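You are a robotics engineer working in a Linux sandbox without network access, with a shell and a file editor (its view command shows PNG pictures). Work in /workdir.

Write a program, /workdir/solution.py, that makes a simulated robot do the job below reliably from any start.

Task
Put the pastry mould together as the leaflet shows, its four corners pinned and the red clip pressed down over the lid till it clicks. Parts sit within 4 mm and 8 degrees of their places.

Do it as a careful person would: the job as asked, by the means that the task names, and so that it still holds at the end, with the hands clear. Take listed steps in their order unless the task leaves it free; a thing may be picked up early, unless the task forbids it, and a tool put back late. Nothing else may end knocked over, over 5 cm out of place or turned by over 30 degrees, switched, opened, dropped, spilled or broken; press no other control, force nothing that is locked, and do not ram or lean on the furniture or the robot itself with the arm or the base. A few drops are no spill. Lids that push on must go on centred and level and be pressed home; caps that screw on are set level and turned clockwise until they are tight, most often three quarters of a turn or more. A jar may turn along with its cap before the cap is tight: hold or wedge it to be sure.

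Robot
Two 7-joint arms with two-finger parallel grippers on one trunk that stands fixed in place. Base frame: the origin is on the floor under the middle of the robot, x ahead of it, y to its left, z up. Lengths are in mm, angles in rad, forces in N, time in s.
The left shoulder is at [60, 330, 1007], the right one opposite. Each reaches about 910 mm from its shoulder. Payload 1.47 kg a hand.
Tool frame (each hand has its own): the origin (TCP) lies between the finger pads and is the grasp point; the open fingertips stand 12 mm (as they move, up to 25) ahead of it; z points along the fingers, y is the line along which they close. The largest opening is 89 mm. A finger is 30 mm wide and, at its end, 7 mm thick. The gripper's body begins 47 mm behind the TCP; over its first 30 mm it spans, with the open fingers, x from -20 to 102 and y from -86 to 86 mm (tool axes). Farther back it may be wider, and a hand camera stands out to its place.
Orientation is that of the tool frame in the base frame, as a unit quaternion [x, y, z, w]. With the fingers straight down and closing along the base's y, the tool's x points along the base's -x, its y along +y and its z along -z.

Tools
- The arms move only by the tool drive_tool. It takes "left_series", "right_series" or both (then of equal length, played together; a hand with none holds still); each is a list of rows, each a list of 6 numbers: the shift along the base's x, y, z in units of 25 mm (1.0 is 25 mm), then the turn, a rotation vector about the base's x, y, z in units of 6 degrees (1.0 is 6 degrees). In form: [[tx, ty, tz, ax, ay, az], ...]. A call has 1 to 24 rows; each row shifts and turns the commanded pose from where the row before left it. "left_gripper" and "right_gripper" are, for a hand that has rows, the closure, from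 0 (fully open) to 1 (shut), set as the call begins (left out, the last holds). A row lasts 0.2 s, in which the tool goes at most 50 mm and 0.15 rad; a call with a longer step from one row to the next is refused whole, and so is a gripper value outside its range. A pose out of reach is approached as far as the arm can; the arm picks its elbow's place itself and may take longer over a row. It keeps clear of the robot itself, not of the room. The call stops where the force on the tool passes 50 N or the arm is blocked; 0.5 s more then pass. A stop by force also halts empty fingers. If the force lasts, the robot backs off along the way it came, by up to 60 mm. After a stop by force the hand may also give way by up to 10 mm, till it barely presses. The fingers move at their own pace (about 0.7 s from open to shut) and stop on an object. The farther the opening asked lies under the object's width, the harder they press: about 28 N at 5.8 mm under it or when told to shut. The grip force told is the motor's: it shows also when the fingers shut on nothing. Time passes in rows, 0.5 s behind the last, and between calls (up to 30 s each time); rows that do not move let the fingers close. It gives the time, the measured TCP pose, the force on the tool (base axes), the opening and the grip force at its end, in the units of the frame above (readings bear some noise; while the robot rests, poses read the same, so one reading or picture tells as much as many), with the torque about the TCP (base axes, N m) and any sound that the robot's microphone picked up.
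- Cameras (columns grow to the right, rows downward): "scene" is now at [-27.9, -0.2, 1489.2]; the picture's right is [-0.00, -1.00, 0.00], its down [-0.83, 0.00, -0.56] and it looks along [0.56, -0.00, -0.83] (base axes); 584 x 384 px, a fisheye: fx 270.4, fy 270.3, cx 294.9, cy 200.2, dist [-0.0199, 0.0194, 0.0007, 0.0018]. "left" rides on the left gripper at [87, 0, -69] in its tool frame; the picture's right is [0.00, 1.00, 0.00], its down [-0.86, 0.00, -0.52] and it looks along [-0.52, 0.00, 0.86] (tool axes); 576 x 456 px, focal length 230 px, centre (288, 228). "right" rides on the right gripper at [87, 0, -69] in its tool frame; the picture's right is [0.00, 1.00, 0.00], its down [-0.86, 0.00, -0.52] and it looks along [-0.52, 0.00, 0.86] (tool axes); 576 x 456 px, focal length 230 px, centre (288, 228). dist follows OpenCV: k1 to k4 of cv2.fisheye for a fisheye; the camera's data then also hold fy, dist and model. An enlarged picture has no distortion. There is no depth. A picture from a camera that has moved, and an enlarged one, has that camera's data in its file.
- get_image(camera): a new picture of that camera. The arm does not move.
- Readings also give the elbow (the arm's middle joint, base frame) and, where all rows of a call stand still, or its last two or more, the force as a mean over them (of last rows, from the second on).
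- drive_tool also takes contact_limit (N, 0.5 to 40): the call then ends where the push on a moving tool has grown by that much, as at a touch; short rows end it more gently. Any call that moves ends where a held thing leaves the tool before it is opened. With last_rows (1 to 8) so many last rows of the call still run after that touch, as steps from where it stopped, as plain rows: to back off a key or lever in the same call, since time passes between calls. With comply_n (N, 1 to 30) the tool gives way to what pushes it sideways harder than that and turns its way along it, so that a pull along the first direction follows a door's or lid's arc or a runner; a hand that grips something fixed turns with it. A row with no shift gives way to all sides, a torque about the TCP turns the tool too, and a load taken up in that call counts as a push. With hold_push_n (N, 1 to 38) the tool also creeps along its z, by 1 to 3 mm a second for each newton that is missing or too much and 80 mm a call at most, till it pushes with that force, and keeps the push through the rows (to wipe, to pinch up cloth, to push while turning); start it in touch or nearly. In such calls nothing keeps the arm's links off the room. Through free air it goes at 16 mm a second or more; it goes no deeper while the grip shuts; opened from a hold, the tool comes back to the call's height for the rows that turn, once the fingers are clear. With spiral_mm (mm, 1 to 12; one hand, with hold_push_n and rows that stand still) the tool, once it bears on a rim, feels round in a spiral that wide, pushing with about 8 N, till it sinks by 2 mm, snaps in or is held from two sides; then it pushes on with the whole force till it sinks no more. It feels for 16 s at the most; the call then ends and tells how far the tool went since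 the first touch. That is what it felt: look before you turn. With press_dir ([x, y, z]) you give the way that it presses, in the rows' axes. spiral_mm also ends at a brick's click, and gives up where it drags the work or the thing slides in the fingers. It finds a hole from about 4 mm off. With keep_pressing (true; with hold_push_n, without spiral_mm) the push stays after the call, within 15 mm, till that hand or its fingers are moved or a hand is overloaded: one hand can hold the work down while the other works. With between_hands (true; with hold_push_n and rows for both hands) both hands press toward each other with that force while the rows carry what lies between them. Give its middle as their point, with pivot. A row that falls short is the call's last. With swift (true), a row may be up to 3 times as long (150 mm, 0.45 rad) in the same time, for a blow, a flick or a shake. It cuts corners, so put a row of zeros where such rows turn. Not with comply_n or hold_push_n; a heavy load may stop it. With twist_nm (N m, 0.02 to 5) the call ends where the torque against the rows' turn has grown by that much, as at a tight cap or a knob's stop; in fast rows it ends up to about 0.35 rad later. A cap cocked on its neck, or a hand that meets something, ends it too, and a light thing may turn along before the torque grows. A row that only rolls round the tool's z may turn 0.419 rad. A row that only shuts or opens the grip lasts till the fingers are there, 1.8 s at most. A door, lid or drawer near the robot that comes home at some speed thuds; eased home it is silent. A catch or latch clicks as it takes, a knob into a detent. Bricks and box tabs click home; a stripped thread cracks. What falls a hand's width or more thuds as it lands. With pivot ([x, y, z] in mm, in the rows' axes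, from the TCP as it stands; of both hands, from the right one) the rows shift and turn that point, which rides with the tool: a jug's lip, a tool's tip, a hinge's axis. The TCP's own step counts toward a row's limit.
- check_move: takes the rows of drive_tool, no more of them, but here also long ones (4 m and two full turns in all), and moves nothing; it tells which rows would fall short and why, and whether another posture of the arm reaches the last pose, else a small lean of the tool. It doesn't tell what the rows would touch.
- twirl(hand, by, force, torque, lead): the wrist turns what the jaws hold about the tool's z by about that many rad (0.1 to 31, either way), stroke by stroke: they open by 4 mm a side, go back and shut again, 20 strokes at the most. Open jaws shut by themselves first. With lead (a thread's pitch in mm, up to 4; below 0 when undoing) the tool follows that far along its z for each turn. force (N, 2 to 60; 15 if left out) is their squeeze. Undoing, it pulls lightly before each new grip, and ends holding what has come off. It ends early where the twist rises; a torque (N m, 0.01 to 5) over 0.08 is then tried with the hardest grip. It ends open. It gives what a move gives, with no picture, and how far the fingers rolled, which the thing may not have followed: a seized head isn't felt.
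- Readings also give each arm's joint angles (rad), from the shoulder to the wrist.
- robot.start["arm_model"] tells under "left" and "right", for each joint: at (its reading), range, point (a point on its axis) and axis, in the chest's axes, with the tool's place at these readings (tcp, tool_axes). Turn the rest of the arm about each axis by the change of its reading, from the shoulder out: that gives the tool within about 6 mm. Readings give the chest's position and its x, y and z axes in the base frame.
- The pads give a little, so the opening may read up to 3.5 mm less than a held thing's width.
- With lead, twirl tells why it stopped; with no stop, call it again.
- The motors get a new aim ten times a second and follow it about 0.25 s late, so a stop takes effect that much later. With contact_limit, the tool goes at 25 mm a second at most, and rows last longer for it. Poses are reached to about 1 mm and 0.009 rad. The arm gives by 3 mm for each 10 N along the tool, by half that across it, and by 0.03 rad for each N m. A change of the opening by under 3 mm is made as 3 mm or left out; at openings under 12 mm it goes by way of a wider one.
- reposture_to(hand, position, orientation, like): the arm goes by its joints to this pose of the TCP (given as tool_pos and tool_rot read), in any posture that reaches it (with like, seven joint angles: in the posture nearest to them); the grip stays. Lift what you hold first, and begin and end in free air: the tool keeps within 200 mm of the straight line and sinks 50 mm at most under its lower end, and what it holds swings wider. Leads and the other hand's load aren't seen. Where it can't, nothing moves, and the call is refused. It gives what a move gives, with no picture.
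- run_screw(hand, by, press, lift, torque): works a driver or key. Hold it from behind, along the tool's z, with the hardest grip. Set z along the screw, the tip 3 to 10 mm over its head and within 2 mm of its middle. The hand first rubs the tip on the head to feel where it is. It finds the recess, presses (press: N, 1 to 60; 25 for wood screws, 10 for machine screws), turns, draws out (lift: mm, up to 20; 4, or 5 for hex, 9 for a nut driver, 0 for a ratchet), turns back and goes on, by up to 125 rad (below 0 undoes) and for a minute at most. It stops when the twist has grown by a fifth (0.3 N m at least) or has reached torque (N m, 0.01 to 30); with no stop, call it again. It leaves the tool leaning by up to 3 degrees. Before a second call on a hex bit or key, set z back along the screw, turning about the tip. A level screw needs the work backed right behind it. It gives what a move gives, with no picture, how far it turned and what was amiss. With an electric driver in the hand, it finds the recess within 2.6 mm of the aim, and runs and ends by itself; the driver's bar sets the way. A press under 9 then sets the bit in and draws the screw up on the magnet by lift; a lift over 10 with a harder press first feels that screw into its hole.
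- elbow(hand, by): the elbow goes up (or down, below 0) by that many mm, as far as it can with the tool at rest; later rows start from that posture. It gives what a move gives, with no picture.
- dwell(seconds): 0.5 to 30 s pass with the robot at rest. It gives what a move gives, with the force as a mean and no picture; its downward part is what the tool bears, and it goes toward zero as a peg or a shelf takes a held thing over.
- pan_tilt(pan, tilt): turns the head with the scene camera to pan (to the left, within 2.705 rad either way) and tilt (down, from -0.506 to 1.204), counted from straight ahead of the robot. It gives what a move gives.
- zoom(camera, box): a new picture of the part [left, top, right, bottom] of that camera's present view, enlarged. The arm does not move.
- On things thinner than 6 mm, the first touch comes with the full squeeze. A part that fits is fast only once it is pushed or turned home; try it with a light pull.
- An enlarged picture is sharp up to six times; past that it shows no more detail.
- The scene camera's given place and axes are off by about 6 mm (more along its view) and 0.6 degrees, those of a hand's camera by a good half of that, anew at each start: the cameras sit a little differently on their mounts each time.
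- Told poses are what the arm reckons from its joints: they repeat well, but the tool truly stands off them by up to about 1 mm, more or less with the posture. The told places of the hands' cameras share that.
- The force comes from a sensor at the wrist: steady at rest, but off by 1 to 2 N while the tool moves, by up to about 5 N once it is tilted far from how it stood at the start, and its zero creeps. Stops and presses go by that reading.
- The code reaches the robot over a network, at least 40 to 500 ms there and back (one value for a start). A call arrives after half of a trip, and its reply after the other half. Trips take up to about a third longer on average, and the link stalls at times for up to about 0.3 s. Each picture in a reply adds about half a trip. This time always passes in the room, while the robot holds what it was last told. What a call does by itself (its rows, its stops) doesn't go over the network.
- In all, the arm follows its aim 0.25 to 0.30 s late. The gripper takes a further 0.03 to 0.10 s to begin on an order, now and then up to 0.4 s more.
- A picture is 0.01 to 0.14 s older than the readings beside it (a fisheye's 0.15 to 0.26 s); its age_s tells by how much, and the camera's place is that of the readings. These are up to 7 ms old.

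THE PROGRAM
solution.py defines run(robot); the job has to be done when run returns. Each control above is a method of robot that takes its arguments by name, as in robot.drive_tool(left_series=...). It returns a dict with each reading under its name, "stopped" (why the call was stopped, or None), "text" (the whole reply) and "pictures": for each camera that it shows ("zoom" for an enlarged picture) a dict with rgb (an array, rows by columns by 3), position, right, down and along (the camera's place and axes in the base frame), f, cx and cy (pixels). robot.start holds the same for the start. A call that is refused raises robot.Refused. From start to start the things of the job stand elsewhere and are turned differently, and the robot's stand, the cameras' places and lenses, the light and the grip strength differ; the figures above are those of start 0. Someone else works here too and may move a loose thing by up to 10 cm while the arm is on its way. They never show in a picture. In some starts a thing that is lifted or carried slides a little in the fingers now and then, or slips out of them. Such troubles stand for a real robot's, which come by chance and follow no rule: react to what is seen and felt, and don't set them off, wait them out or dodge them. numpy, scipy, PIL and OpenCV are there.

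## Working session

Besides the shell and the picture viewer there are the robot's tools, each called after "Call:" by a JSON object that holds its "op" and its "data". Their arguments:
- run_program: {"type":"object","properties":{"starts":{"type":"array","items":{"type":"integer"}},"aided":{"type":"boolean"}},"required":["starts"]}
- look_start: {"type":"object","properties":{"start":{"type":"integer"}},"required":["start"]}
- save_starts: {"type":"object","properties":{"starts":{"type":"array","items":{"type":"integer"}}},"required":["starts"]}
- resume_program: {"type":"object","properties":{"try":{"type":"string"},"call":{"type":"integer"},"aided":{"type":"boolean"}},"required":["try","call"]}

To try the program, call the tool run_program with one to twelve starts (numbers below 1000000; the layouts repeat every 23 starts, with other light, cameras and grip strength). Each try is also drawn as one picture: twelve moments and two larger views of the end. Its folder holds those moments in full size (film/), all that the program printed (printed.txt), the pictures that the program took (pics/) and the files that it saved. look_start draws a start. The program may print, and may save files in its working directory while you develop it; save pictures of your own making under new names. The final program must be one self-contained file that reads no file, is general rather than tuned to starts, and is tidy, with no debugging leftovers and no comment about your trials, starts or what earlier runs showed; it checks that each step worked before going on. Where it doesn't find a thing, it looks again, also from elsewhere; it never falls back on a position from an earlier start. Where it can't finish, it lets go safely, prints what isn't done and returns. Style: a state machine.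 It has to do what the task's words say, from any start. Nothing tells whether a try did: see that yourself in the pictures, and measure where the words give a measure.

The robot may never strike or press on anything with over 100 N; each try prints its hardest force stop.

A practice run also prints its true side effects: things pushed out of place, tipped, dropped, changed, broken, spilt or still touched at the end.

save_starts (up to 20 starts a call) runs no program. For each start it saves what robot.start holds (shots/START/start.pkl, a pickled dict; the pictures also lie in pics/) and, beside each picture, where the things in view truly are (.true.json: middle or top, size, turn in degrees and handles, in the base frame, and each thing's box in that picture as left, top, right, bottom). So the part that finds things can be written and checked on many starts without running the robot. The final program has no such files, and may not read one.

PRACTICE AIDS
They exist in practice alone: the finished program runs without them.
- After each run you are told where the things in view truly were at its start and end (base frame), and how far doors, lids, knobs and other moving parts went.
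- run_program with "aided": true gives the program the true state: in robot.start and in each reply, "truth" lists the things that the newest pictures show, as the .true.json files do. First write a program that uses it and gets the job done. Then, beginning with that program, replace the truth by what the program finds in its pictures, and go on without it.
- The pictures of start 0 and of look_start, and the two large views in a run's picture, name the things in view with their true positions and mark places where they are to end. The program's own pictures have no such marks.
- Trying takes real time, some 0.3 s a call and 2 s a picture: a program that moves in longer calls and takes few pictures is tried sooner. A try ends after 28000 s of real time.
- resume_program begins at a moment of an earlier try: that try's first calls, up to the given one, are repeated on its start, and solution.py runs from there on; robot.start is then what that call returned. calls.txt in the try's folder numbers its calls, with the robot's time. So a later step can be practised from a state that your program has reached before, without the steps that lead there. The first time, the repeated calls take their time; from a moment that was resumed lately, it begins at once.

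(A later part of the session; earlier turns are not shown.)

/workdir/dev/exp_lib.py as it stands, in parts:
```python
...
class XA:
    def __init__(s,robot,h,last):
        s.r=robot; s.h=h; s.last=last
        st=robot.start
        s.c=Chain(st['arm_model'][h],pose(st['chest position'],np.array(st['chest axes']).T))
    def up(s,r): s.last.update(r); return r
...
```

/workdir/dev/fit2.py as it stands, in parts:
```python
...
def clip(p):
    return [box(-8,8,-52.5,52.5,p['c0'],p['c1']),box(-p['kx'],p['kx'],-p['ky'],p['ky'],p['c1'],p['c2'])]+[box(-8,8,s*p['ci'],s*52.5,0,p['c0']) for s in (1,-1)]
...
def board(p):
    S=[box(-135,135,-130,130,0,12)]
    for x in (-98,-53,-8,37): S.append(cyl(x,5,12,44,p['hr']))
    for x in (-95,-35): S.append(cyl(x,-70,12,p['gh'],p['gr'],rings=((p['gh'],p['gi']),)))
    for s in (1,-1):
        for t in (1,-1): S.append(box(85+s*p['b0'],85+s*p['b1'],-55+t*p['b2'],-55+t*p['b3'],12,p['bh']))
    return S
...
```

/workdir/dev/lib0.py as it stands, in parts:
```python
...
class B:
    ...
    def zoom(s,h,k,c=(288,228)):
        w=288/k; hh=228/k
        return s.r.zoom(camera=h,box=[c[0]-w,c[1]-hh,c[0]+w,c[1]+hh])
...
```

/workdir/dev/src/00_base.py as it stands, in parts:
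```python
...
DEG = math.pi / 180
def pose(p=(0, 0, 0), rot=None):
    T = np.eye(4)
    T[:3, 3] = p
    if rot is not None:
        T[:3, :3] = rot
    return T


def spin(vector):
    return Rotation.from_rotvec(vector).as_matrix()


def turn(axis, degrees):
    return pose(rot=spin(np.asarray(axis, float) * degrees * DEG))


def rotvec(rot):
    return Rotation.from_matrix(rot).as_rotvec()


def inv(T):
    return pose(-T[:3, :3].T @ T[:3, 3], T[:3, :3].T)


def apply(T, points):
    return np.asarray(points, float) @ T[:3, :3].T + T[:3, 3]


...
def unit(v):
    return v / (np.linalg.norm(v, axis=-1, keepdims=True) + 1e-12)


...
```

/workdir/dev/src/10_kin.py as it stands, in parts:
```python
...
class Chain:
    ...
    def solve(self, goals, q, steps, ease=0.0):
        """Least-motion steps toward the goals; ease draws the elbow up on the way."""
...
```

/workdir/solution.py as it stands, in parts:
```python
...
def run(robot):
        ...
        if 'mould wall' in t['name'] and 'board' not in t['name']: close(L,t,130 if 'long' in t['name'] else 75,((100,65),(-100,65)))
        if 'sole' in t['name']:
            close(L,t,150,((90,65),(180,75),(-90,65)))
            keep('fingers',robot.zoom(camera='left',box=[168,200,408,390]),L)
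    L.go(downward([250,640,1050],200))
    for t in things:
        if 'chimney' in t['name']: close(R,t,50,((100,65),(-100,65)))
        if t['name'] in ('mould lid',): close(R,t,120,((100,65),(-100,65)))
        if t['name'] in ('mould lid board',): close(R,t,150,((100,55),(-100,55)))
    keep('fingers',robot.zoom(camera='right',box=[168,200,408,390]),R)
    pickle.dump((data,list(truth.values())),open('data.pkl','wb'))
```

View /tmp/m.png

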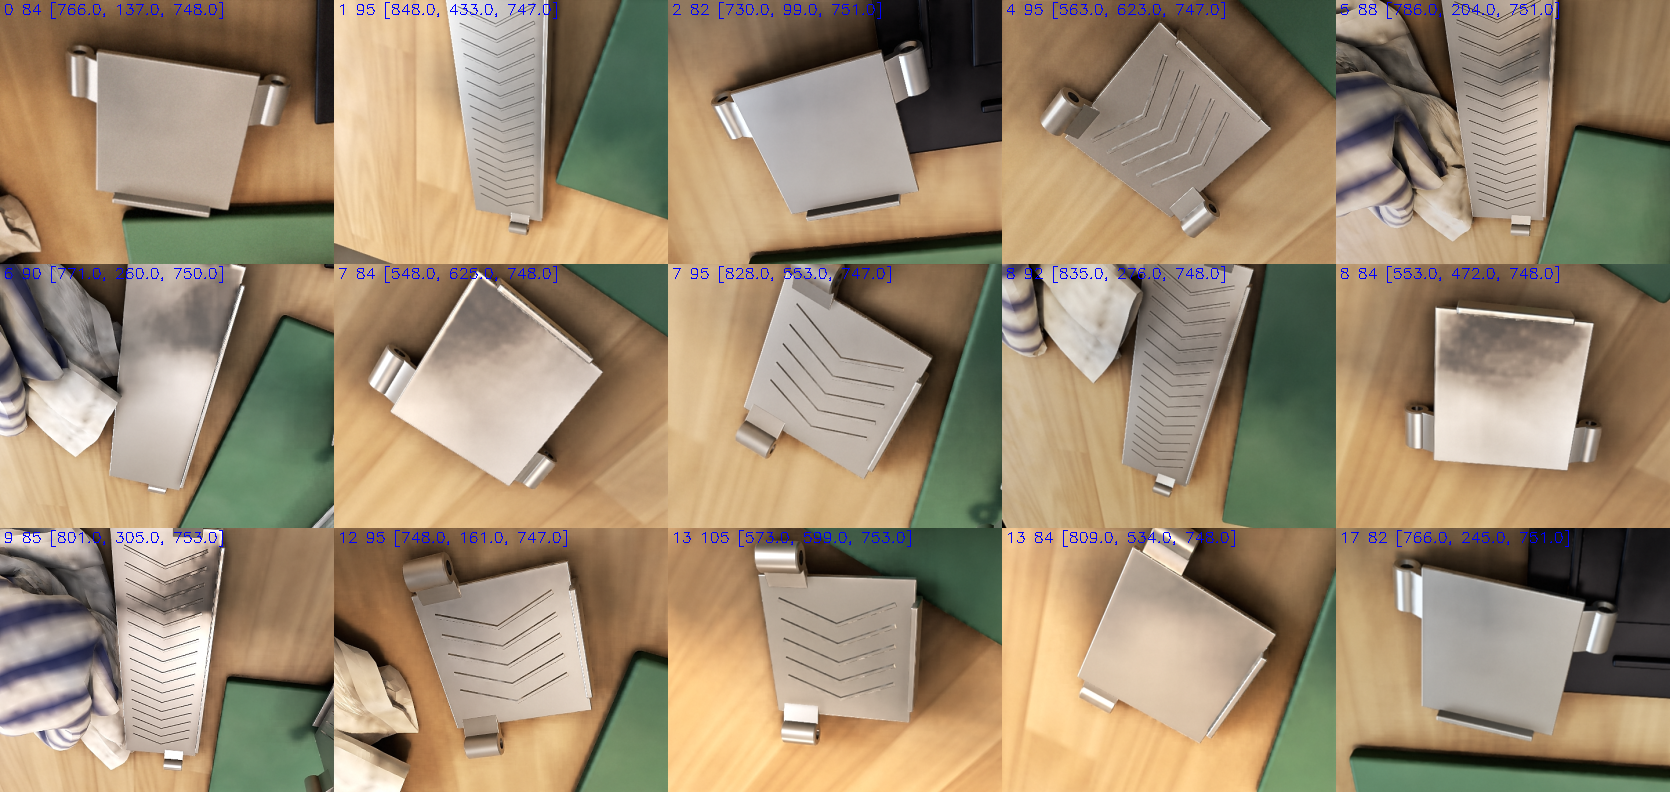

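```bash
cd /workdir
cat > dev/src/20_shapes.py <<'EOF'
# ---------------------------------------------------------------- shapes

class Solid:
    """A box, or a cone about its z axis. trust says how well its edges show in pictures."""

    def __init__(self, T, half, colour, trust, radii=None, bores=()):
        self.T, self.half = T, np.array(half, float)
        self.colour, self.trust, self.radii, self.bores = colour, trust, radii, bores

    def edges(self, step):
        """Rows of point, tangent and the normals of the two faces that meet there."""
        rows = []
        if self.radii is None:
            for a, s, t in itertools.product(range(3), (-1, 1), (-1, 1)):
                along, one, two = np.eye(3)[a], s * np.eye(3)[a - 1], t * np.eye(3)[a - 2]
                for u in spread(self.half[a], step * max(1, self.half[a] / 25) ** 0.6):
                    rows.append([u * along + (one + two) * self.half, along, one, two])
        else:
            rims = [(-1, self.radii[0], 1), (1, self.radii[1], 1)]
            for end, radius, outer in rims + [(end, radius, 0) for end, radius in self.bores]:
                for a in np.linspace(0, 2 * math.pi, max(12, int(7 * radius / step)), False):
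                    out = np.array([math.cos(a), math.sin(a), 0])
                    rows.append([out * radius + end * self.half * Z, np.cross(Z, out), end * Z,
                                 out if outer else end * Z])
        rows = np.array(rows) @ self.T[:3, :3].T
        rows[:, 0] += self.T[:3, 3]
        return rows

    def flanks(self, eye, step):
        """Rows of point and tangent on a cone's two outlines, as seen from the eye."""
        eye = apply(inv(self.T), eye)
        slope = (self.radii[1] - self.radii[0]) / (2 * self.half[2])
        ratio = (np.mean(self.radii) + slope * eye[2]) / (math.hypot(eye[0], eye[1]) + 1e-9)
        if abs(ratio) >= 1:
            return np.zeros((0, 2, 3))
        z = spread(self.half[2], step)[:, None]
        rows = []
        for side in (-1, 1):
            a = math.atan2(eye[1], eye[0]) + side * math.acos(ratio)
            out = np.array([math.cos(a), math.sin(a), 0])
            points = out * (np.mean(self.radii) + slope * z) + z * Z
            rows.append(np.stack([points, np.broadcast_to(unit(Z + slope * out), points.shape)], 1))
        rows = np.concatenate(rows) @ self.T[:3, :3].T
        rows[:, 0] += self.T[:3, 3]
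        return rows

    def skin(self, step):
        """Points all over the surface."""
        lines = [np.linspace(-h, h, int(2 * h / step) + 2) for h in self.half]
        if self.radii is None:
            grid = np.stack(np.meshgrid(*lines), -1).reshape(-1, 3)
            return apply(self.T, grid[(np.abs(grid) > self.half - 1e-6).any(1)])
        a = np.linspace(0, 2 * math.pi, max(8, int(6.3 * max(self.radii) / step)), False)
        radii = np.linspace(*self.radii, len(lines[2]))
        return apply(self.T, [[r * math.cos(b), r * math.sin(b), z]
                              for z, r in zip(lines[2], radii) for b in a])


def spread(half, step):
    n = max(1, round(2 * half / step))
    return (np.arange(n) + 0.5) / n * 2 * half - half


def box(x, y, z, colour=None, trust=1.0, T=np.eye(4)):
    spans = np.array([(-s, s) if np.isscalar(s) else s for s in (x, y, z)], float)
    return Solid(T @ pose(spans.mean(1)), np.abs(spans[:, 1] - spans[:, 0]) / 2, colour, trust)


def cone(x, y, z, radii, colour=None, trust=1.0, bores=()):
    return Solid(pose((x, y, np.mean(z))), (min(radii), min(radii), (z[1] - z[0]) / 2),
                 colour, trust, radii, bores)


class Bulk:
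    """Solids in one frame, for tests of sight and of clearance."""

    def __init__(self, placed):
        frames = [inv(T @ solid.T) for shape, T in placed for solid in shape.solids]
        solids = [solid for shape, _ in placed for solid in shape.solids]
        self.into = np.array(frames).reshape(-1, 4, 4)
        self.half = np.array([solid.half for solid in solids]).reshape(-1, 1, 3)
        self.round = np.array([solid.radii is not None for solid in solids], bool)[:, None]

    def local(self, points):
        return points @ self.into[:, :3, :3].transpose(0, 2, 1) + self.into[:, None, :3, 3]

    def hides(self, points, eye, margin=-0.2):
        p = self.local(points)
        way = self.local(eye[None]) - p + 1e-9
        half = self.half + margin
        one, two = (-half - p) / way, (half - p) / way
        enter, leave = np.minimum(one, two).max(2), np.maximum(one, two).min(2)
        a, b = (way[..., :2] ** 2).sum(2), (way[..., :2] * p[..., :2]).sum(2)
        root = np.sqrt(np.maximum(b * b - a * ((p[..., :2] ** 2).sum(2) - half[..., 0] ** 2), 0))
        enter = np.where(self.round, np.maximum(enter, (-b - root) / a), enter)
        leave = np.where(self.round, np.minimum(leave, (-b + root) / a), leave)
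        return (np.minimum(leave, 0.85) > np.maximum(enter, 0)).any(0)

    def distance(self, points):
        """Each point's distance from the nearest solid, below zero inside one."""
        p = self.local(points)
        out = np.abs(p) - self.half
        radial = np.hypot(p[..., 0], p[..., 1]) - self.half[..., 0]
        out[..., 0] = np.where(self.round, radial, out[..., 0])
        out[..., 1] = np.where(self.round, -1e3, out[..., 1])
        return (np.linalg.norm(np.maximum(out, 0), axis=2) + np.minimum(out.max(2), 0)).min(0)


class Shape:
    """A rigid part. symmetry is the turn about z (degrees) that leaves it the same; 0: any."""

    def __init__(self, name, solids, symmetry=360, step=2.5, marks=()):
        self.name, self.solids, self.symmetry, self.step = name, solids, symmetry, step
        self.bulk = Bulk([(self, np.eye(4))])
        self.drawn = [solid for solid in solids + list(marks) if solid.trust > 0]
        rows = [solid.edges(step) for solid in self.drawn]
        self.rims = np.concatenate(rows)
        self.trust = np.repeat([solid.trust for solid in self.drawn], [len(r) for r in rows])
        self.skin = np.concatenate([solid.skin(2 * step) for solid in solids])
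        low, high = self.skin.min(0), self.skin.max(0)
        self.centre, self.radius = (low + high) / 2, np.linalg.norm(high - low) / 2

    def outline(self, eye):
        """Points, tangents and weights of the edges that show from the eye."""
        facing = np.einsum("nij,nj->ni", self.rims[:, 2:], unit(eye - self.rims[:, 0])) > 0.03
        weight = [self.trust * np.array([0, 1, 0.5])[facing.sum(1)]]
        rows = [self.rims[:, :2]]
        for solid in self.drawn:
            if solid.radii is not None and solid.half[2] > 2:
                rows.append(solid.flanks(eye, self.step))
                weight.append(np.full(len(rows[-1]), solid.trust))
        rows, weight = np.concatenate(rows), np.concatenate(weight)
        rows, weight = rows[weight > 0], weight[weight > 0]
        seen = ~self.bulk.hides(rows[:, 0], eye)
        return rows[seen, 0], rows[seen, 1], weight[seen]


def wall_shape(name, half, foot, knuckle):
    """x runs along the wall and y toward its ribbed side, which faces out of the mould."""
    solids = [box(half, 1.5, (2.5, 70), "steel"), box(foot, 7, (0, 3), "steel", 0.7)]
    for side in (-1, 1):
        centre = (side * (half + 8.5), 6.5)
        solids.append(cone(*centre, knuckle, (5.75, 5.75), "steel", bores=((1, 3.3), (-1, 3.3))))
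        web = pose((*centre, 0)) @ turn(Z, 90 - side * 63)
        solids.append(box((-14, -4), 1.5, (knuckle[0] + 1, knuckle[1] - 1), None, 0, web))
    return Shape(name, solids)


def mirrored(x, y, z, colour, trust):
    return [box(np.multiply(x, s), np.multiply(y, t), z, colour, trust)
            for s in (-1, 1) for t in (-1, 1)]


FLOOR, WALL_HEIGHT, BOARD_HEIGHT = 7, 70, 12
LONG = wall_shape("long wall", 88, 80, (14.5, 31.5))
SHORT = wall_shape("short wall", 33, 24, (48.7, 66))
SOLE = Shape("sole", [box(118, 64, (0, FLOOR), "black"), box(81.5, 26.5, (FLOOR, 12), "black", 0.3)]
             + [box((s * 98.5, s * 101.5), 24, (FLOOR, 11), None, 0.15) for s in (-1, 1)]
             + mirrored((20, 80), (43.5, 46.5), (FLOOR, 11), None, 0.15)
             + mirrored((9.2, 13.2), (47, 56.5), (FLOOR, 12), None, 0.15), 180, 3)
LID = Shape("lid", [box(89, 37, (6.3, 9), "steel"), box(86.3, 30.7, (0, 6.3), None, 0.3),
                    box(31.7, 5.4, (9, 23), "black")], 180,
            marks=[cone(s * 60, 0, (8.9, 9), (8.2, 8.2), trust=0.7) for s in (-1, 1)])
CLIP = Shape("clip", [box(8, 52.5, (87.5, 90.5), "red"), box(7, 13.8, (90.5, 106.5), "black")]
             + [box(8, (s * 49.5, s * 52.5), (0, 87.5), "red") for s in (-1, 1)], 180)
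PIN = Shape("pin", [cone(0, 0, (56, 80), (6, 6), "gold"), cone(0, 0, (3, 56), (2, 2)),
                    cone(0, 0, (0, 3), (1, 2), trust=0.3)], 0, 1.5)
CHIMNEY = Shape("chimney", [cone(0, 0, (14, 36), (12, 13.5), "white", bores=((1, 10.4),)),
                            cone(0, 0, (2.5, 14), (7.3, 7.3), "white", 0.7),
                            cone(0, 0, (0, 2.5), (5.5, 7.3), None, 0.5, ((-1, 4),))], 0, 1.5)
WALL_BOARD = Shape("wall board", [box(130, 135, (0, BOARD_HEIGHT), "green")], 180, 4)
LID_BOARD = Shape("lid board", [box(130, 135, (0, BOARD_HEIGHT), "green")]
                  + [cone(x, 5, (12, 44), (9, 9), trust=0.5) for x in (-98, -53, -8, 37)]
                  + [cone(x, -70, (12, 19), (12, 12), None, 0.5, ((1, 8.3),)) for x in (-95, -35)]
                  + [box(3, 7, (12, 25), None, 0.3, pose((85 + x, -55 + y, 0)))
                     for x in (-12, 12) for y in (-51, 51)], step=4)

FULL_GAP = 88.8
HAND_SHAPES = {}


def tip_ahead(gap):
    """How far the fingertips stand ahead of the TCP at this opening."""
    return float(np.interp(gap, (0, 10, 27, 40, 53, 62, 71, 80, 89),
                           (24.5, 25.1, 25.3, 24.5, 22.8, 21, 18.8, 15.9, 12.3)))


def hand_shape(gap):
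    """The gripper in its tool frame; the first two solids are the pads."""
    gap = round(gap * 2) / 2
    if gap not in HAND_SHAPES:
        tip, side = tip_ahead(gap), gap / 2
        pads, rest = [], []
        for s in (-1, 1):
            pads.append(box(15, (s * side, s * (side + 6.5)), (tip - 37, tip), "black"))
            rest += [box(9, (s * side, s * (side + 14)), (tip - 48, tip - 8), None, 0),
                     box(15, (s * min(side, 25), s * (side + 22)), (-60, tip - 37), None, 0),
                     box(9, (s * side, s * (56 + gap / 3)), (-80, tip - 54), None, 0)]
        rest += [box(24, 52, (-80, -47), None, 0), box(40, 56, (-150, -80), None, 0),
                 box((70, 104), 15, (-88, -54), None, 0), box((30, 90), 7, (-130, -75), None, 0),
                 box((-58, -30), 18, (-120, -74), None, 0), cone(0, 0, (-290, -150), (52, 52), None, 0)]
        HAND_SHAPES[gap] = Shape("hand", pads + rest, step=3)
    return HAND_SHAPES[gap]


class Thing:
    """A shape at a pose."""

    def __init__(self, shape, T):
        self.shape, self.T = shape, T

    @property
    def centre(self):
        return apply(self.T, self.shape.centre)

    @property
    def skin(self):
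        return apply(self.T, self.shape.skin)


def bulk_of(things):
    return Bulk([(thing.shape, thing.T) for thing in things])


EOF
cat > dev/src/30_fit.py <<'EOF'
# ---------------------------------------------------------------- pictures and fitting

def step_pose(d):
    return pose(d[:3], spin(d[3:]))


class Mount:
    """How a camera truly sits, against where it is said to sit."""

    def __init__(self, spread_mm, spread_degrees):
        self.error = np.zeros(6)
        self.spread = np.repeat([spread_mm, spread_degrees * DEG], 3)


class View:
    """A picture without distortion, with the hands as they stood when it was taken."""

    def __init__(self, picture, mount, hands):
        self.rgb, self.mount, self.hands = picture["rgb"], mount, hands
        self.f, self.middle = picture["f"], np.array([picture["cx"], picture["cy"]])
        axes = np.column_stack([picture["right"], picture["down"], picture["along"]])
        self.told = pose(picture["position"], Rotation.from_matrix(axes).as_matrix())
        self.error = np.zeros(6)
        self.cover = bulk_of(hands)
        light = np.log(self.rgb.astype(np.float32) + 25)
        light = cv2.GaussianBlur(light, (0, 0), 0.9)
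        self.slopes = [cv2.Sobel(light, cv2.CV_32F, *d, scale=1 / 8) for d in ((1, 0), (0, 1))]

    @property
    def T(self):
        return self.told @ step_pose(self.mount.error + self.error)

    def project(self, points):
        q = apply(inv(self.T), points)
        return self.middle + self.f * q[..., :2] / np.maximum(q[..., 2:], 1), q

    def inside(self, pixels, border=3):
        return ((pixels > border) & (pixels < np.array(self.rgb.shape[1::-1]) - 1 - border)).all(-1)

    def sample(self, image, pixels):
        return cv2.remap(image, pixels.astype(np.float32), None, cv2.INTER_LINEAR,
                         borderMode=cv2.BORDER_REPLICATE)

    def visible(self, thing, others=None):
        """The thing's edge points in its own frame, less those that are out of sight."""
        eye = self.T[:3, 3]
        points, tangents, weight = thing.shape.outline(apply(inv(thing.T), eye))
        world = apply(thing.T, points)
        keep = np.flatnonzero(self.inside(self.project(world)[0]))
        if len(keep) and thing.shape.name != "hand":
            keep = keep[~self.cover.hides(world[keep], eye, 0.8)]
        if len(keep) and others is not None:
            keep = keep[~others.hides(world[keep], eye)]
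        return points[keep], tangents[keep], weight[keep]

    def match(self, T, edges, reach):
        """Look across each edge point, as far as reach (mm), for the picture's own edge."""
        points, tangents, weight = edges
        world = apply(T, points)
        pixels, q = self.project(world)
        along = self.project(world + 0.1 * tangents @ T[:3, :3].T)[0] - pixels
        scale = self.f / np.maximum(q[:, 2], 20)
        weight = weight * np.minimum(1, np.linalg.norm(along, axis=1) * 10 / scale)
        along = unit(along)
        normal = along[:, ::-1] * (-1, 1)
        span = max(2.0, reach * np.median(scale))
        stride = max(0.5, span / 24)
        offsets = np.arange(-math.ceil(span / stride), math.ceil(span / stride) + 1) * stride
        probes = pixels[:, None] + offsets[:, None] * normal[:, None]
        gx, gy = (self.sample(slope, probes) for slope in self.slopes)
        across = np.linalg.norm(gx * normal[:, :1, None] + gy * normal[:, 1:, None], axis=2)
        beside = np.linalg.norm(gx * along[:, :1, None] + gy * along[:, 1:, None], axis=2)
        edge = across[:, 1:-1]
        peak = (edge >= across[:, :-2]) & (edge > across[:, 2:]) & (edge > 1.7 * beside[:, 1:-1])
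        firm = peak * edge ** 2 / (edge ** 2 + 0.035 ** 2)
        best = (firm * edge ** 0.3 * np.exp(-1.5 * (offsets[1:-1] / span) ** 2)).argmax(1)
        rows = np.arange(len(best))
        before, at, after = (across[rows, best + k] for k in range(3))
        shift = 0.5 * (before - after) / np.minimum(before - 2 * at + after, -1e-6)
        offset = offsets[best + 1] + stride * np.clip(shift, -0.5, 0.5)
        slope = np.column_stack([normal, -(normal * q[:, :2]).sum(1) / q[:, 2]]) * scale[:, None]
        return dict(offset=offset, firm=firm[rows, best], weight=weight, span=span, scale=scale,
                    slope=slope, q=q, world=world)


LOOSE = np.repeat([20.0, 20 * DEG], 3)
WOBBLE = np.repeat([0.3, 0.05 * DEG], 3)


def fit(views, things, reaches, spreads=None, others=(), calibrate=False, wobble=False):
    """Move the things till their edges lie on those of the pictures.

    spreads gives for each thing how far it may be off (base axes, about its centre; a 6x6
    root of the covariance, six deviations, or None for a thing that stays). With calibrate
    the cameras' mounts are fitted too, with wobble each picture's own small error.
    """
    spreads = [LOOSE] * len(things) if spreads is None else spreads
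    free = [(thing, s) for thing, s in zip(things, spreads) if s is not None]
    free += [(mount, mount.spread) for mount in {view.mount for view in views} if calibrate]
    free += [(view, WOBBLE) for view in views if wobble]
    slot = {id(item): slice(6 * k, 6 * k + 6) for k, (item, _) in enumerate(free)}
    prior, moved = np.zeros((6 * len(free),) * 2), np.zeros(6 * len(free))
    for item, s in free:
        root = np.linalg.inv(np.diag(s) if np.ndim(s) == 1 else s)
        prior[slot[id(item)], slot[id(item)]] = root.T @ root
        moved[slot[id(item)]] = getattr(item, "error", 0)
    pairs = []
    for count, reach in enumerate(reaches):
        if count % 3 == 0:
            pairs = []
            for thing in things:
                rest = [t for t in (*things, *others) if t is not thing and t.shape.name != "hand"]
                cover = bulk_of(rest) if rest and thing.shape.name != "hand" else None
                pairs += [(thing, view, view.visible(thing, cover)) for view in views
                          if thing.shape.name != "hand" or view.hands[0] is thing]
            pairs = [pair for pair in pairs if len(pair[2][0]) > 5]
        if not pairs:
            return
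        blocks = []
        for thing, view, edges in pairs:
            m = view.match(thing.T, edges, reach)
            J = np.zeros((len(m["q"]), len(moved)))
            push = m["slope"] @ view.T[:3, :3].T
            if id(thing) in slot:
                J[:, slot[id(thing)]] = np.hstack([push, np.cross(m["world"] - thing.centre, push)])
            for item in (view, view.mount):
                if id(item) in slot:
                    J[:, slot[id(item)]] = -np.hstack([m["slope"], np.cross(m["q"], m["slope"])])
            noise = np.hypot(0.7, 0.3 * m["scale"]) * 2.5
            blocks.append((J, m["offset"], m["weight"] * m["firm"] / noise ** 2,
                           np.full(len(J), max(0.8, m["span"] / 3))))
        J, offset, weight, width = (np.concatenate(column) for column in zip(*blocks))
        d = np.zeros(len(moved))
        for widen in (2.5, 1.5, 1, 1):
            w = weight / (1 + ((offset - J @ d) / (width * widen)) ** 2) ** 2
            d = np.linalg.solve((J.T * w) @ J + prior, (J.T * w) @ offset - prior @ moved)
        moved += d
        for item, _ in free:
            part = d[slot[id(item)]]
            if isinstance(item, Thing):
                item.T = pose(item.centre) @ step_pose(part) @ pose(-item.centre) @ item.T
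            else:
                item.error = item.error + part


def agreement(views, thing, others=(), slack=0.8):
    """The share of the thing's visible edges that the pictures show, and how much is visible."""
    rest = [t for t in others if t is not thing]
    cover = bulk_of(rest) if rest else None
    found = total = 0.0
    for view in views:
        edges = view.visible(thing, cover)
        if len(edges[0]) > 5:
            m = view.match(thing.T, edges, 2 * slack)
            near = np.exp(-0.5 * (m["offset"] / np.maximum(0.8, slack * m["scale"])) ** 2)
            found += (m["weight"] * m["firm"] * near).sum()
            total += m["weight"].sum()
    return found / (total + 5), total


EOF
cat > dev/dv.py <<'EOF'
import sys,time,pickle,importlib.util,glob
src=''.join(open(p).read() for p in sorted(glob.glob('/workdir/dev/src/*.py')))
open('/tmp/sol_dev.py','w').write(src); sys.path.insert(0,'/tmp')
from sol_dev import *
np.set_printoptions(precision=2,suppress=True,linewidth=170)
STARTS=[0,1,2,4,5,6,7,8,9,12,13,17,19]
SH={'mould sole':SOLE,'long mould wall':LONG,'short mould wall':SHORT,'corner pin':PIN,'mould lid':LID,'pastry chimney':CHIMNEY,'lid clip':CLIP,'mould wall board':WALL_BOARD,'mould lid board':LID_BOARD}
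def load(s):
    data,truth=pickle.load(open(f'/workdir/data/{s}.pkl','rb'))
    mounts={'scene':Mount(5,0.5),'left':Mount(2.5,0.3),'right':Mount(2.5,0.3)}
    views=[]
    for p in data:
        p['rgb']=cv2.imdecode(p['rgb'],1)
        if p['tag']=='wide': continue
        v=View(p,mounts[p['cam']],[Thing(hand_shape(p['gap']),p['tool'])] if 'tool' in p else [])
        v.tag=p['tag']; v.cam=p['cam']; v.of=p.get('of'); views.append(v)
    return views,truth,mounts
def from_truth(t):
    sh=SH[t['name']]; T=pose(t['centre'])@turn(Z,t['yaw'])@pose(-sh.centre)
    return Thing(sh,T)
def overlay(view,things,gamma=1,others=True):
    im=(255*(view.rgb[...,::-1]/255.)**gamma).astype('u1').copy()
    for th in things:
        rest=[t for t in things if t is not th and t.shape.name!='hand']
        pts,_,w=view.visible(th,bulk_of(rest) if rest and others and th.shape.name!='hand' else None)
        for u,v in view.project(apply(th.T,pts))[0]: cv2.circle(im,(int(u*8),int(v*8)),7,(255,0,255),-1,cv2.LINE_AA,3)
    return im
def sheet(ims,cols,sc,out='/tmp/m.png'):
    ims=[cv2.resize(i,None,fx=sc,fy=sc,interpolation=cv2.INTER_AREA) for i in ims]
    H=max(i.shape[0] for i in ims); W=max(i.shape[1] for i in ims); M=np.zeros((-(-len(ims)//cols)*H,cols*W,3),'u1')
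    for k,i in enumerate(ims): M[k//cols*H:k//cols*H+i.shape[0],k%cols*W:k%cols*W+i.shape[1]]=i
    cv2.imwrite(out,M)
EOF
cat > /tmp/t.py <<'EOF'
exec(open('/workdir/dev/dv.py').read())
ims=[]
for s in STARTS:
    views,truth,mounts=load(s)
    t=[t for t in truth if t['name']=='mould sole'][0]; so=from_truth(t); T0=so.T.copy()
    vs=[v for v in views if v.tag=='close mould sole' or (v.cam=='left' and v.tag=='survey')]
    t0=time.time()
    fit(vs,[so],(8,6,4,3,2,1.5,1,1,1),calibrate=True,wobble=True)
    e=mounts['left'].error
    print(s,'%.1fs'%(time.time()-t0),so.T[:3,3]-T0[:3,3],rotvec(so.T[:3,:3]@T0[:3,:3].T)/DEG,e[:3],e[3:]/DEG,np.array(agreement(vs,so)))
    f=[v for v in views if v.tag=='fingers' and v.cam=='left'][0]
    h=f.hands[0]; H0=h.T.copy()
    if s<3: ims+=[overlay(f,[h],0.5),overlay(vs[-1],[so],0.7)]
    fit([f],[h],(3,2,1.5,1,1),[np.repeat([3,0.001],3)]); print('     fingers',(inv(H0)@h.T)[:3,3],np.array(agreement([f],h)))
sheet(ims,3,1)
EOF
python3 /tmp/t.py
```

```text
0 0.2s [ 0.61  0.18 -0.49] [ 0.04 -0.05 -0.49] [ 0.04 -0.89 -3.12] [-0.2  -0.22  0.12] [   0.72 1002.58]
     fingers [0. 0. 0.] [0. 0.]
1 0.2s [ 0.03 -1.01 -1.7 ] [ 0.04  0.   -0.12] [ 0.17  1.95 -2.12] [-0.52 -0.22 -0.28] [   0.77 1032.48]
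     fingers [0. 0. 0.] [0. 0.]
2 0.2s [ 0.36  0.76 -0.77] [ 0.16 -0.06 -0.2 ] [ 2.68 -1.81 -0.8 ] [ 0.3  -0.26 -0.17] [  0.76 917.89]
     fingers [0. 0. 0.] [0. 0.]
4 0.2s [-0.06 -0.2  -1.31] [ 0.16  0.05 -0.07] [ 1.19  0.11 -0.24] [-0.04 -0.17  0.23] [   0.78 1218.78]
     fingers [0. 0. 0.] [0. 0.]
5 0.2s [-0.91  1.14  0.33] [-0.13  0.31  0.37] [0.05 1.4  5.67] [ 0.18 -0.05  0.14] [   0.84 1063.18]
     fingers [ 0.75 -0.26 -4.5 ] [ 0.81 36.17]
6 0.2s [-0.79  0.66 -0.55] [ 0.14  0.1  -0.02] [4.06 1.24 2.8 ] [0.29 0.05 0.04] [   0.82 1093.97]
     fingers [-0.05 -0.55 -3.09] [ 0.78 32.58]
7 0.2s [-0.73  0.15 -0.47] [-0.17  0.13  0.45] [1.91 2.4  3.13] [-0.13 -0.07 -0.23] [   0.72 1099.82]
     fingers [ 1.34 -1.2  -3.44] [ 0.8  33.53]
8 0.2s [-0.12 -0.58 -2.9 ] [0.25 0.02 0.26] [-2.2   0.96 -2.44] [-0.34  0.05 -0.05] [  0.76 977.54]
     fingers [0. 0. 0.] [0. 0.]
9 0.2s [ 0.63 -0.24  1.05] [ 0.03 -0.18  0.01] [ 3.   -3.23 -1.22] [ 0.31 -0.12 -0.15] [   0.8  1173.28]
     fingers [0. 0. 0.] [0. 0.]
12 0.2s [ 0.36 -0.29 -1.91] [ 0.1   0.01 -0.1 ] [-1.34  1.49  3.04] [ 0.01 -0.19 -0.4 ] [  0.8  912.47]
     fingers [ 0.57  0.37 -1.79] [ 0.76 18.63]
13 0.2s [-0.86  0.73 -3.05] [ 0.15  0.06 -0.07] [-1.41  1.46 -2.43] [-0.33  0.08 -0.3 ] [   0.76 1247.33]
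     fingers [0. 0. 0.] [0. 0.]
17 0.2s [ 0.88 -0.6  -1.63] [ 0.49 -0.06 -0.45] [4.25 0.88 0.41] [-0.   -0.2   0.14] [   0.67 1071.54]
     fingers [0. 0. 0.] [0. 0.]
19 0.2s [-0.29  0.88 -2.07] [0.   0.14 0.22] [-3.72  1.24 -6.56] [-0.32  0.28  0.27] [   0.76 1184.39]
     fingers [0. 0. 0.] [0. 0.]
```

View /tmp/m.png

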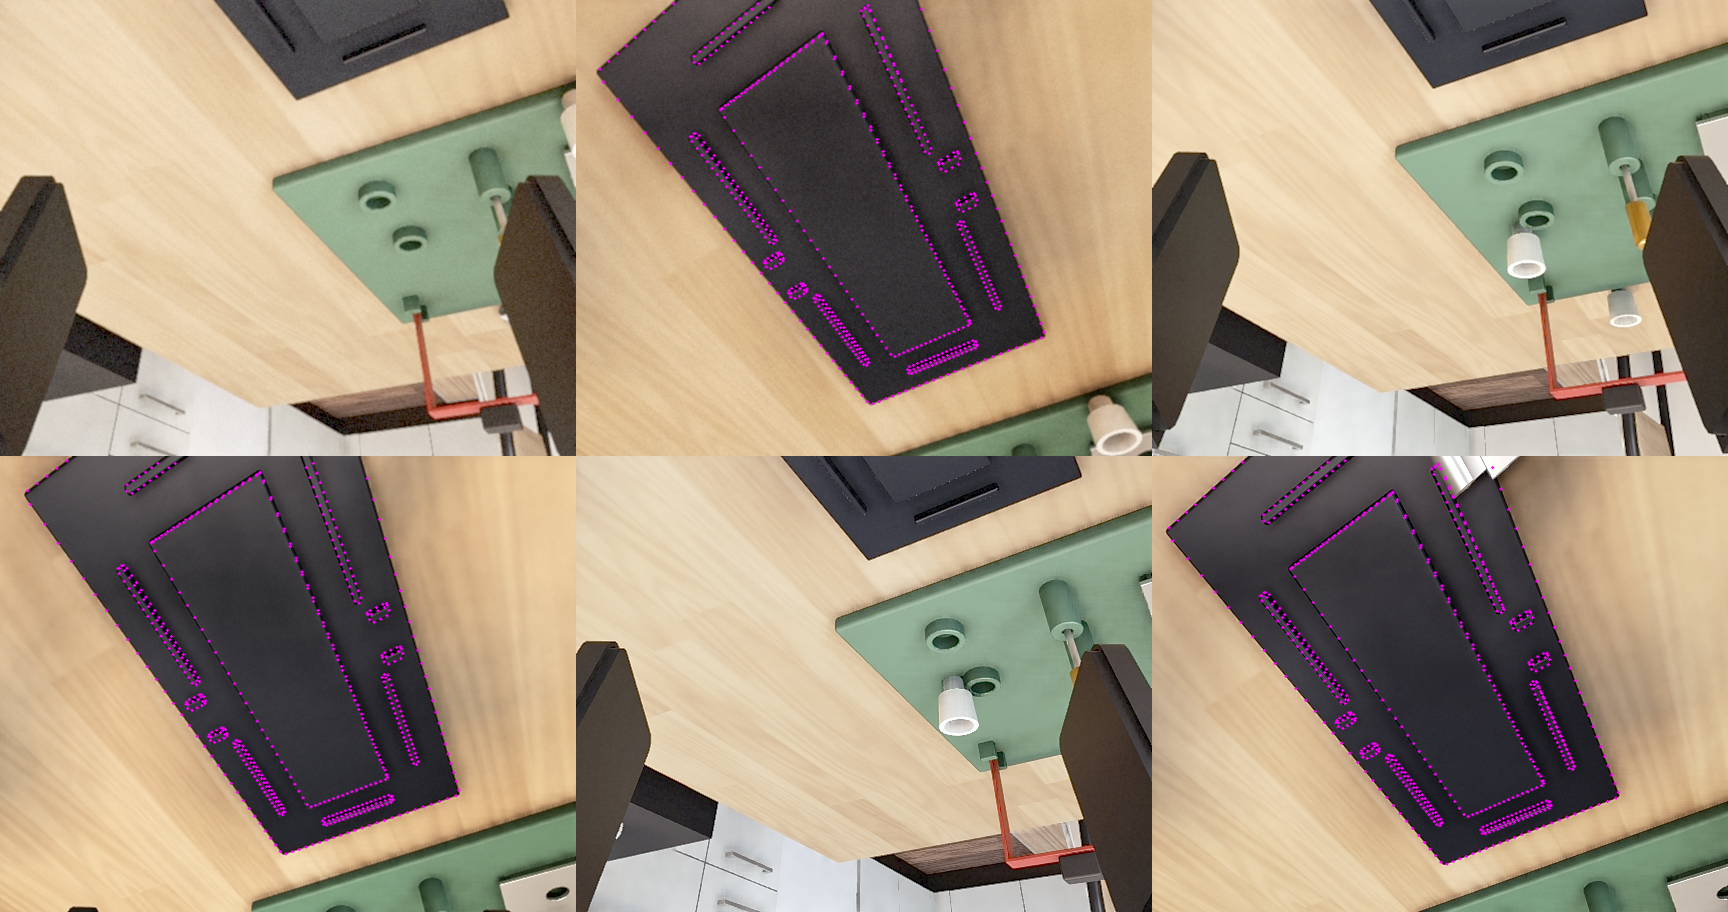

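```bash
cd /workdir; ls dev dev/src data runs | head -100; cat dev/build.py
```

```text
data:
0.pkl
1.pkl
12.pkl
13.pkl
17.pkl
19.pkl
2.pkl
4.pkl
5.pkl
6.pkl
7.pkl
8.pkl
9.pkl

dev:
build.py
dv.py
exp_lib.py
fit1.py
fit2.py
geo0.py
lib0.py
mont.py
par1.pkl
sc.py
src

dev/src:
00_base.py
10_kin.py
20_shapes.py
30_fit.py

runs:
002_start0
003_start0
004_start0
005_start3
006_start3
007_start1
007_start4
008_start0
008_start12
008_start13
008_start17
008_start19
008_start2
008_start5
008_start6
008_start7
008_start8
008_start9
import glob,sys
parts=sorted(glob.glob('/workdir/dev/src/*.py'))
src=''.join(open(p).read() for p in parts)
for e in sys.argv[1:]: src+='\n\n'+open(e).read()
open('/workdir/solution.py','w').write(src.rstrip()+'\n')
compile(src,'solution.py','exec')
print(len(src.splitlines()),'lines')
```

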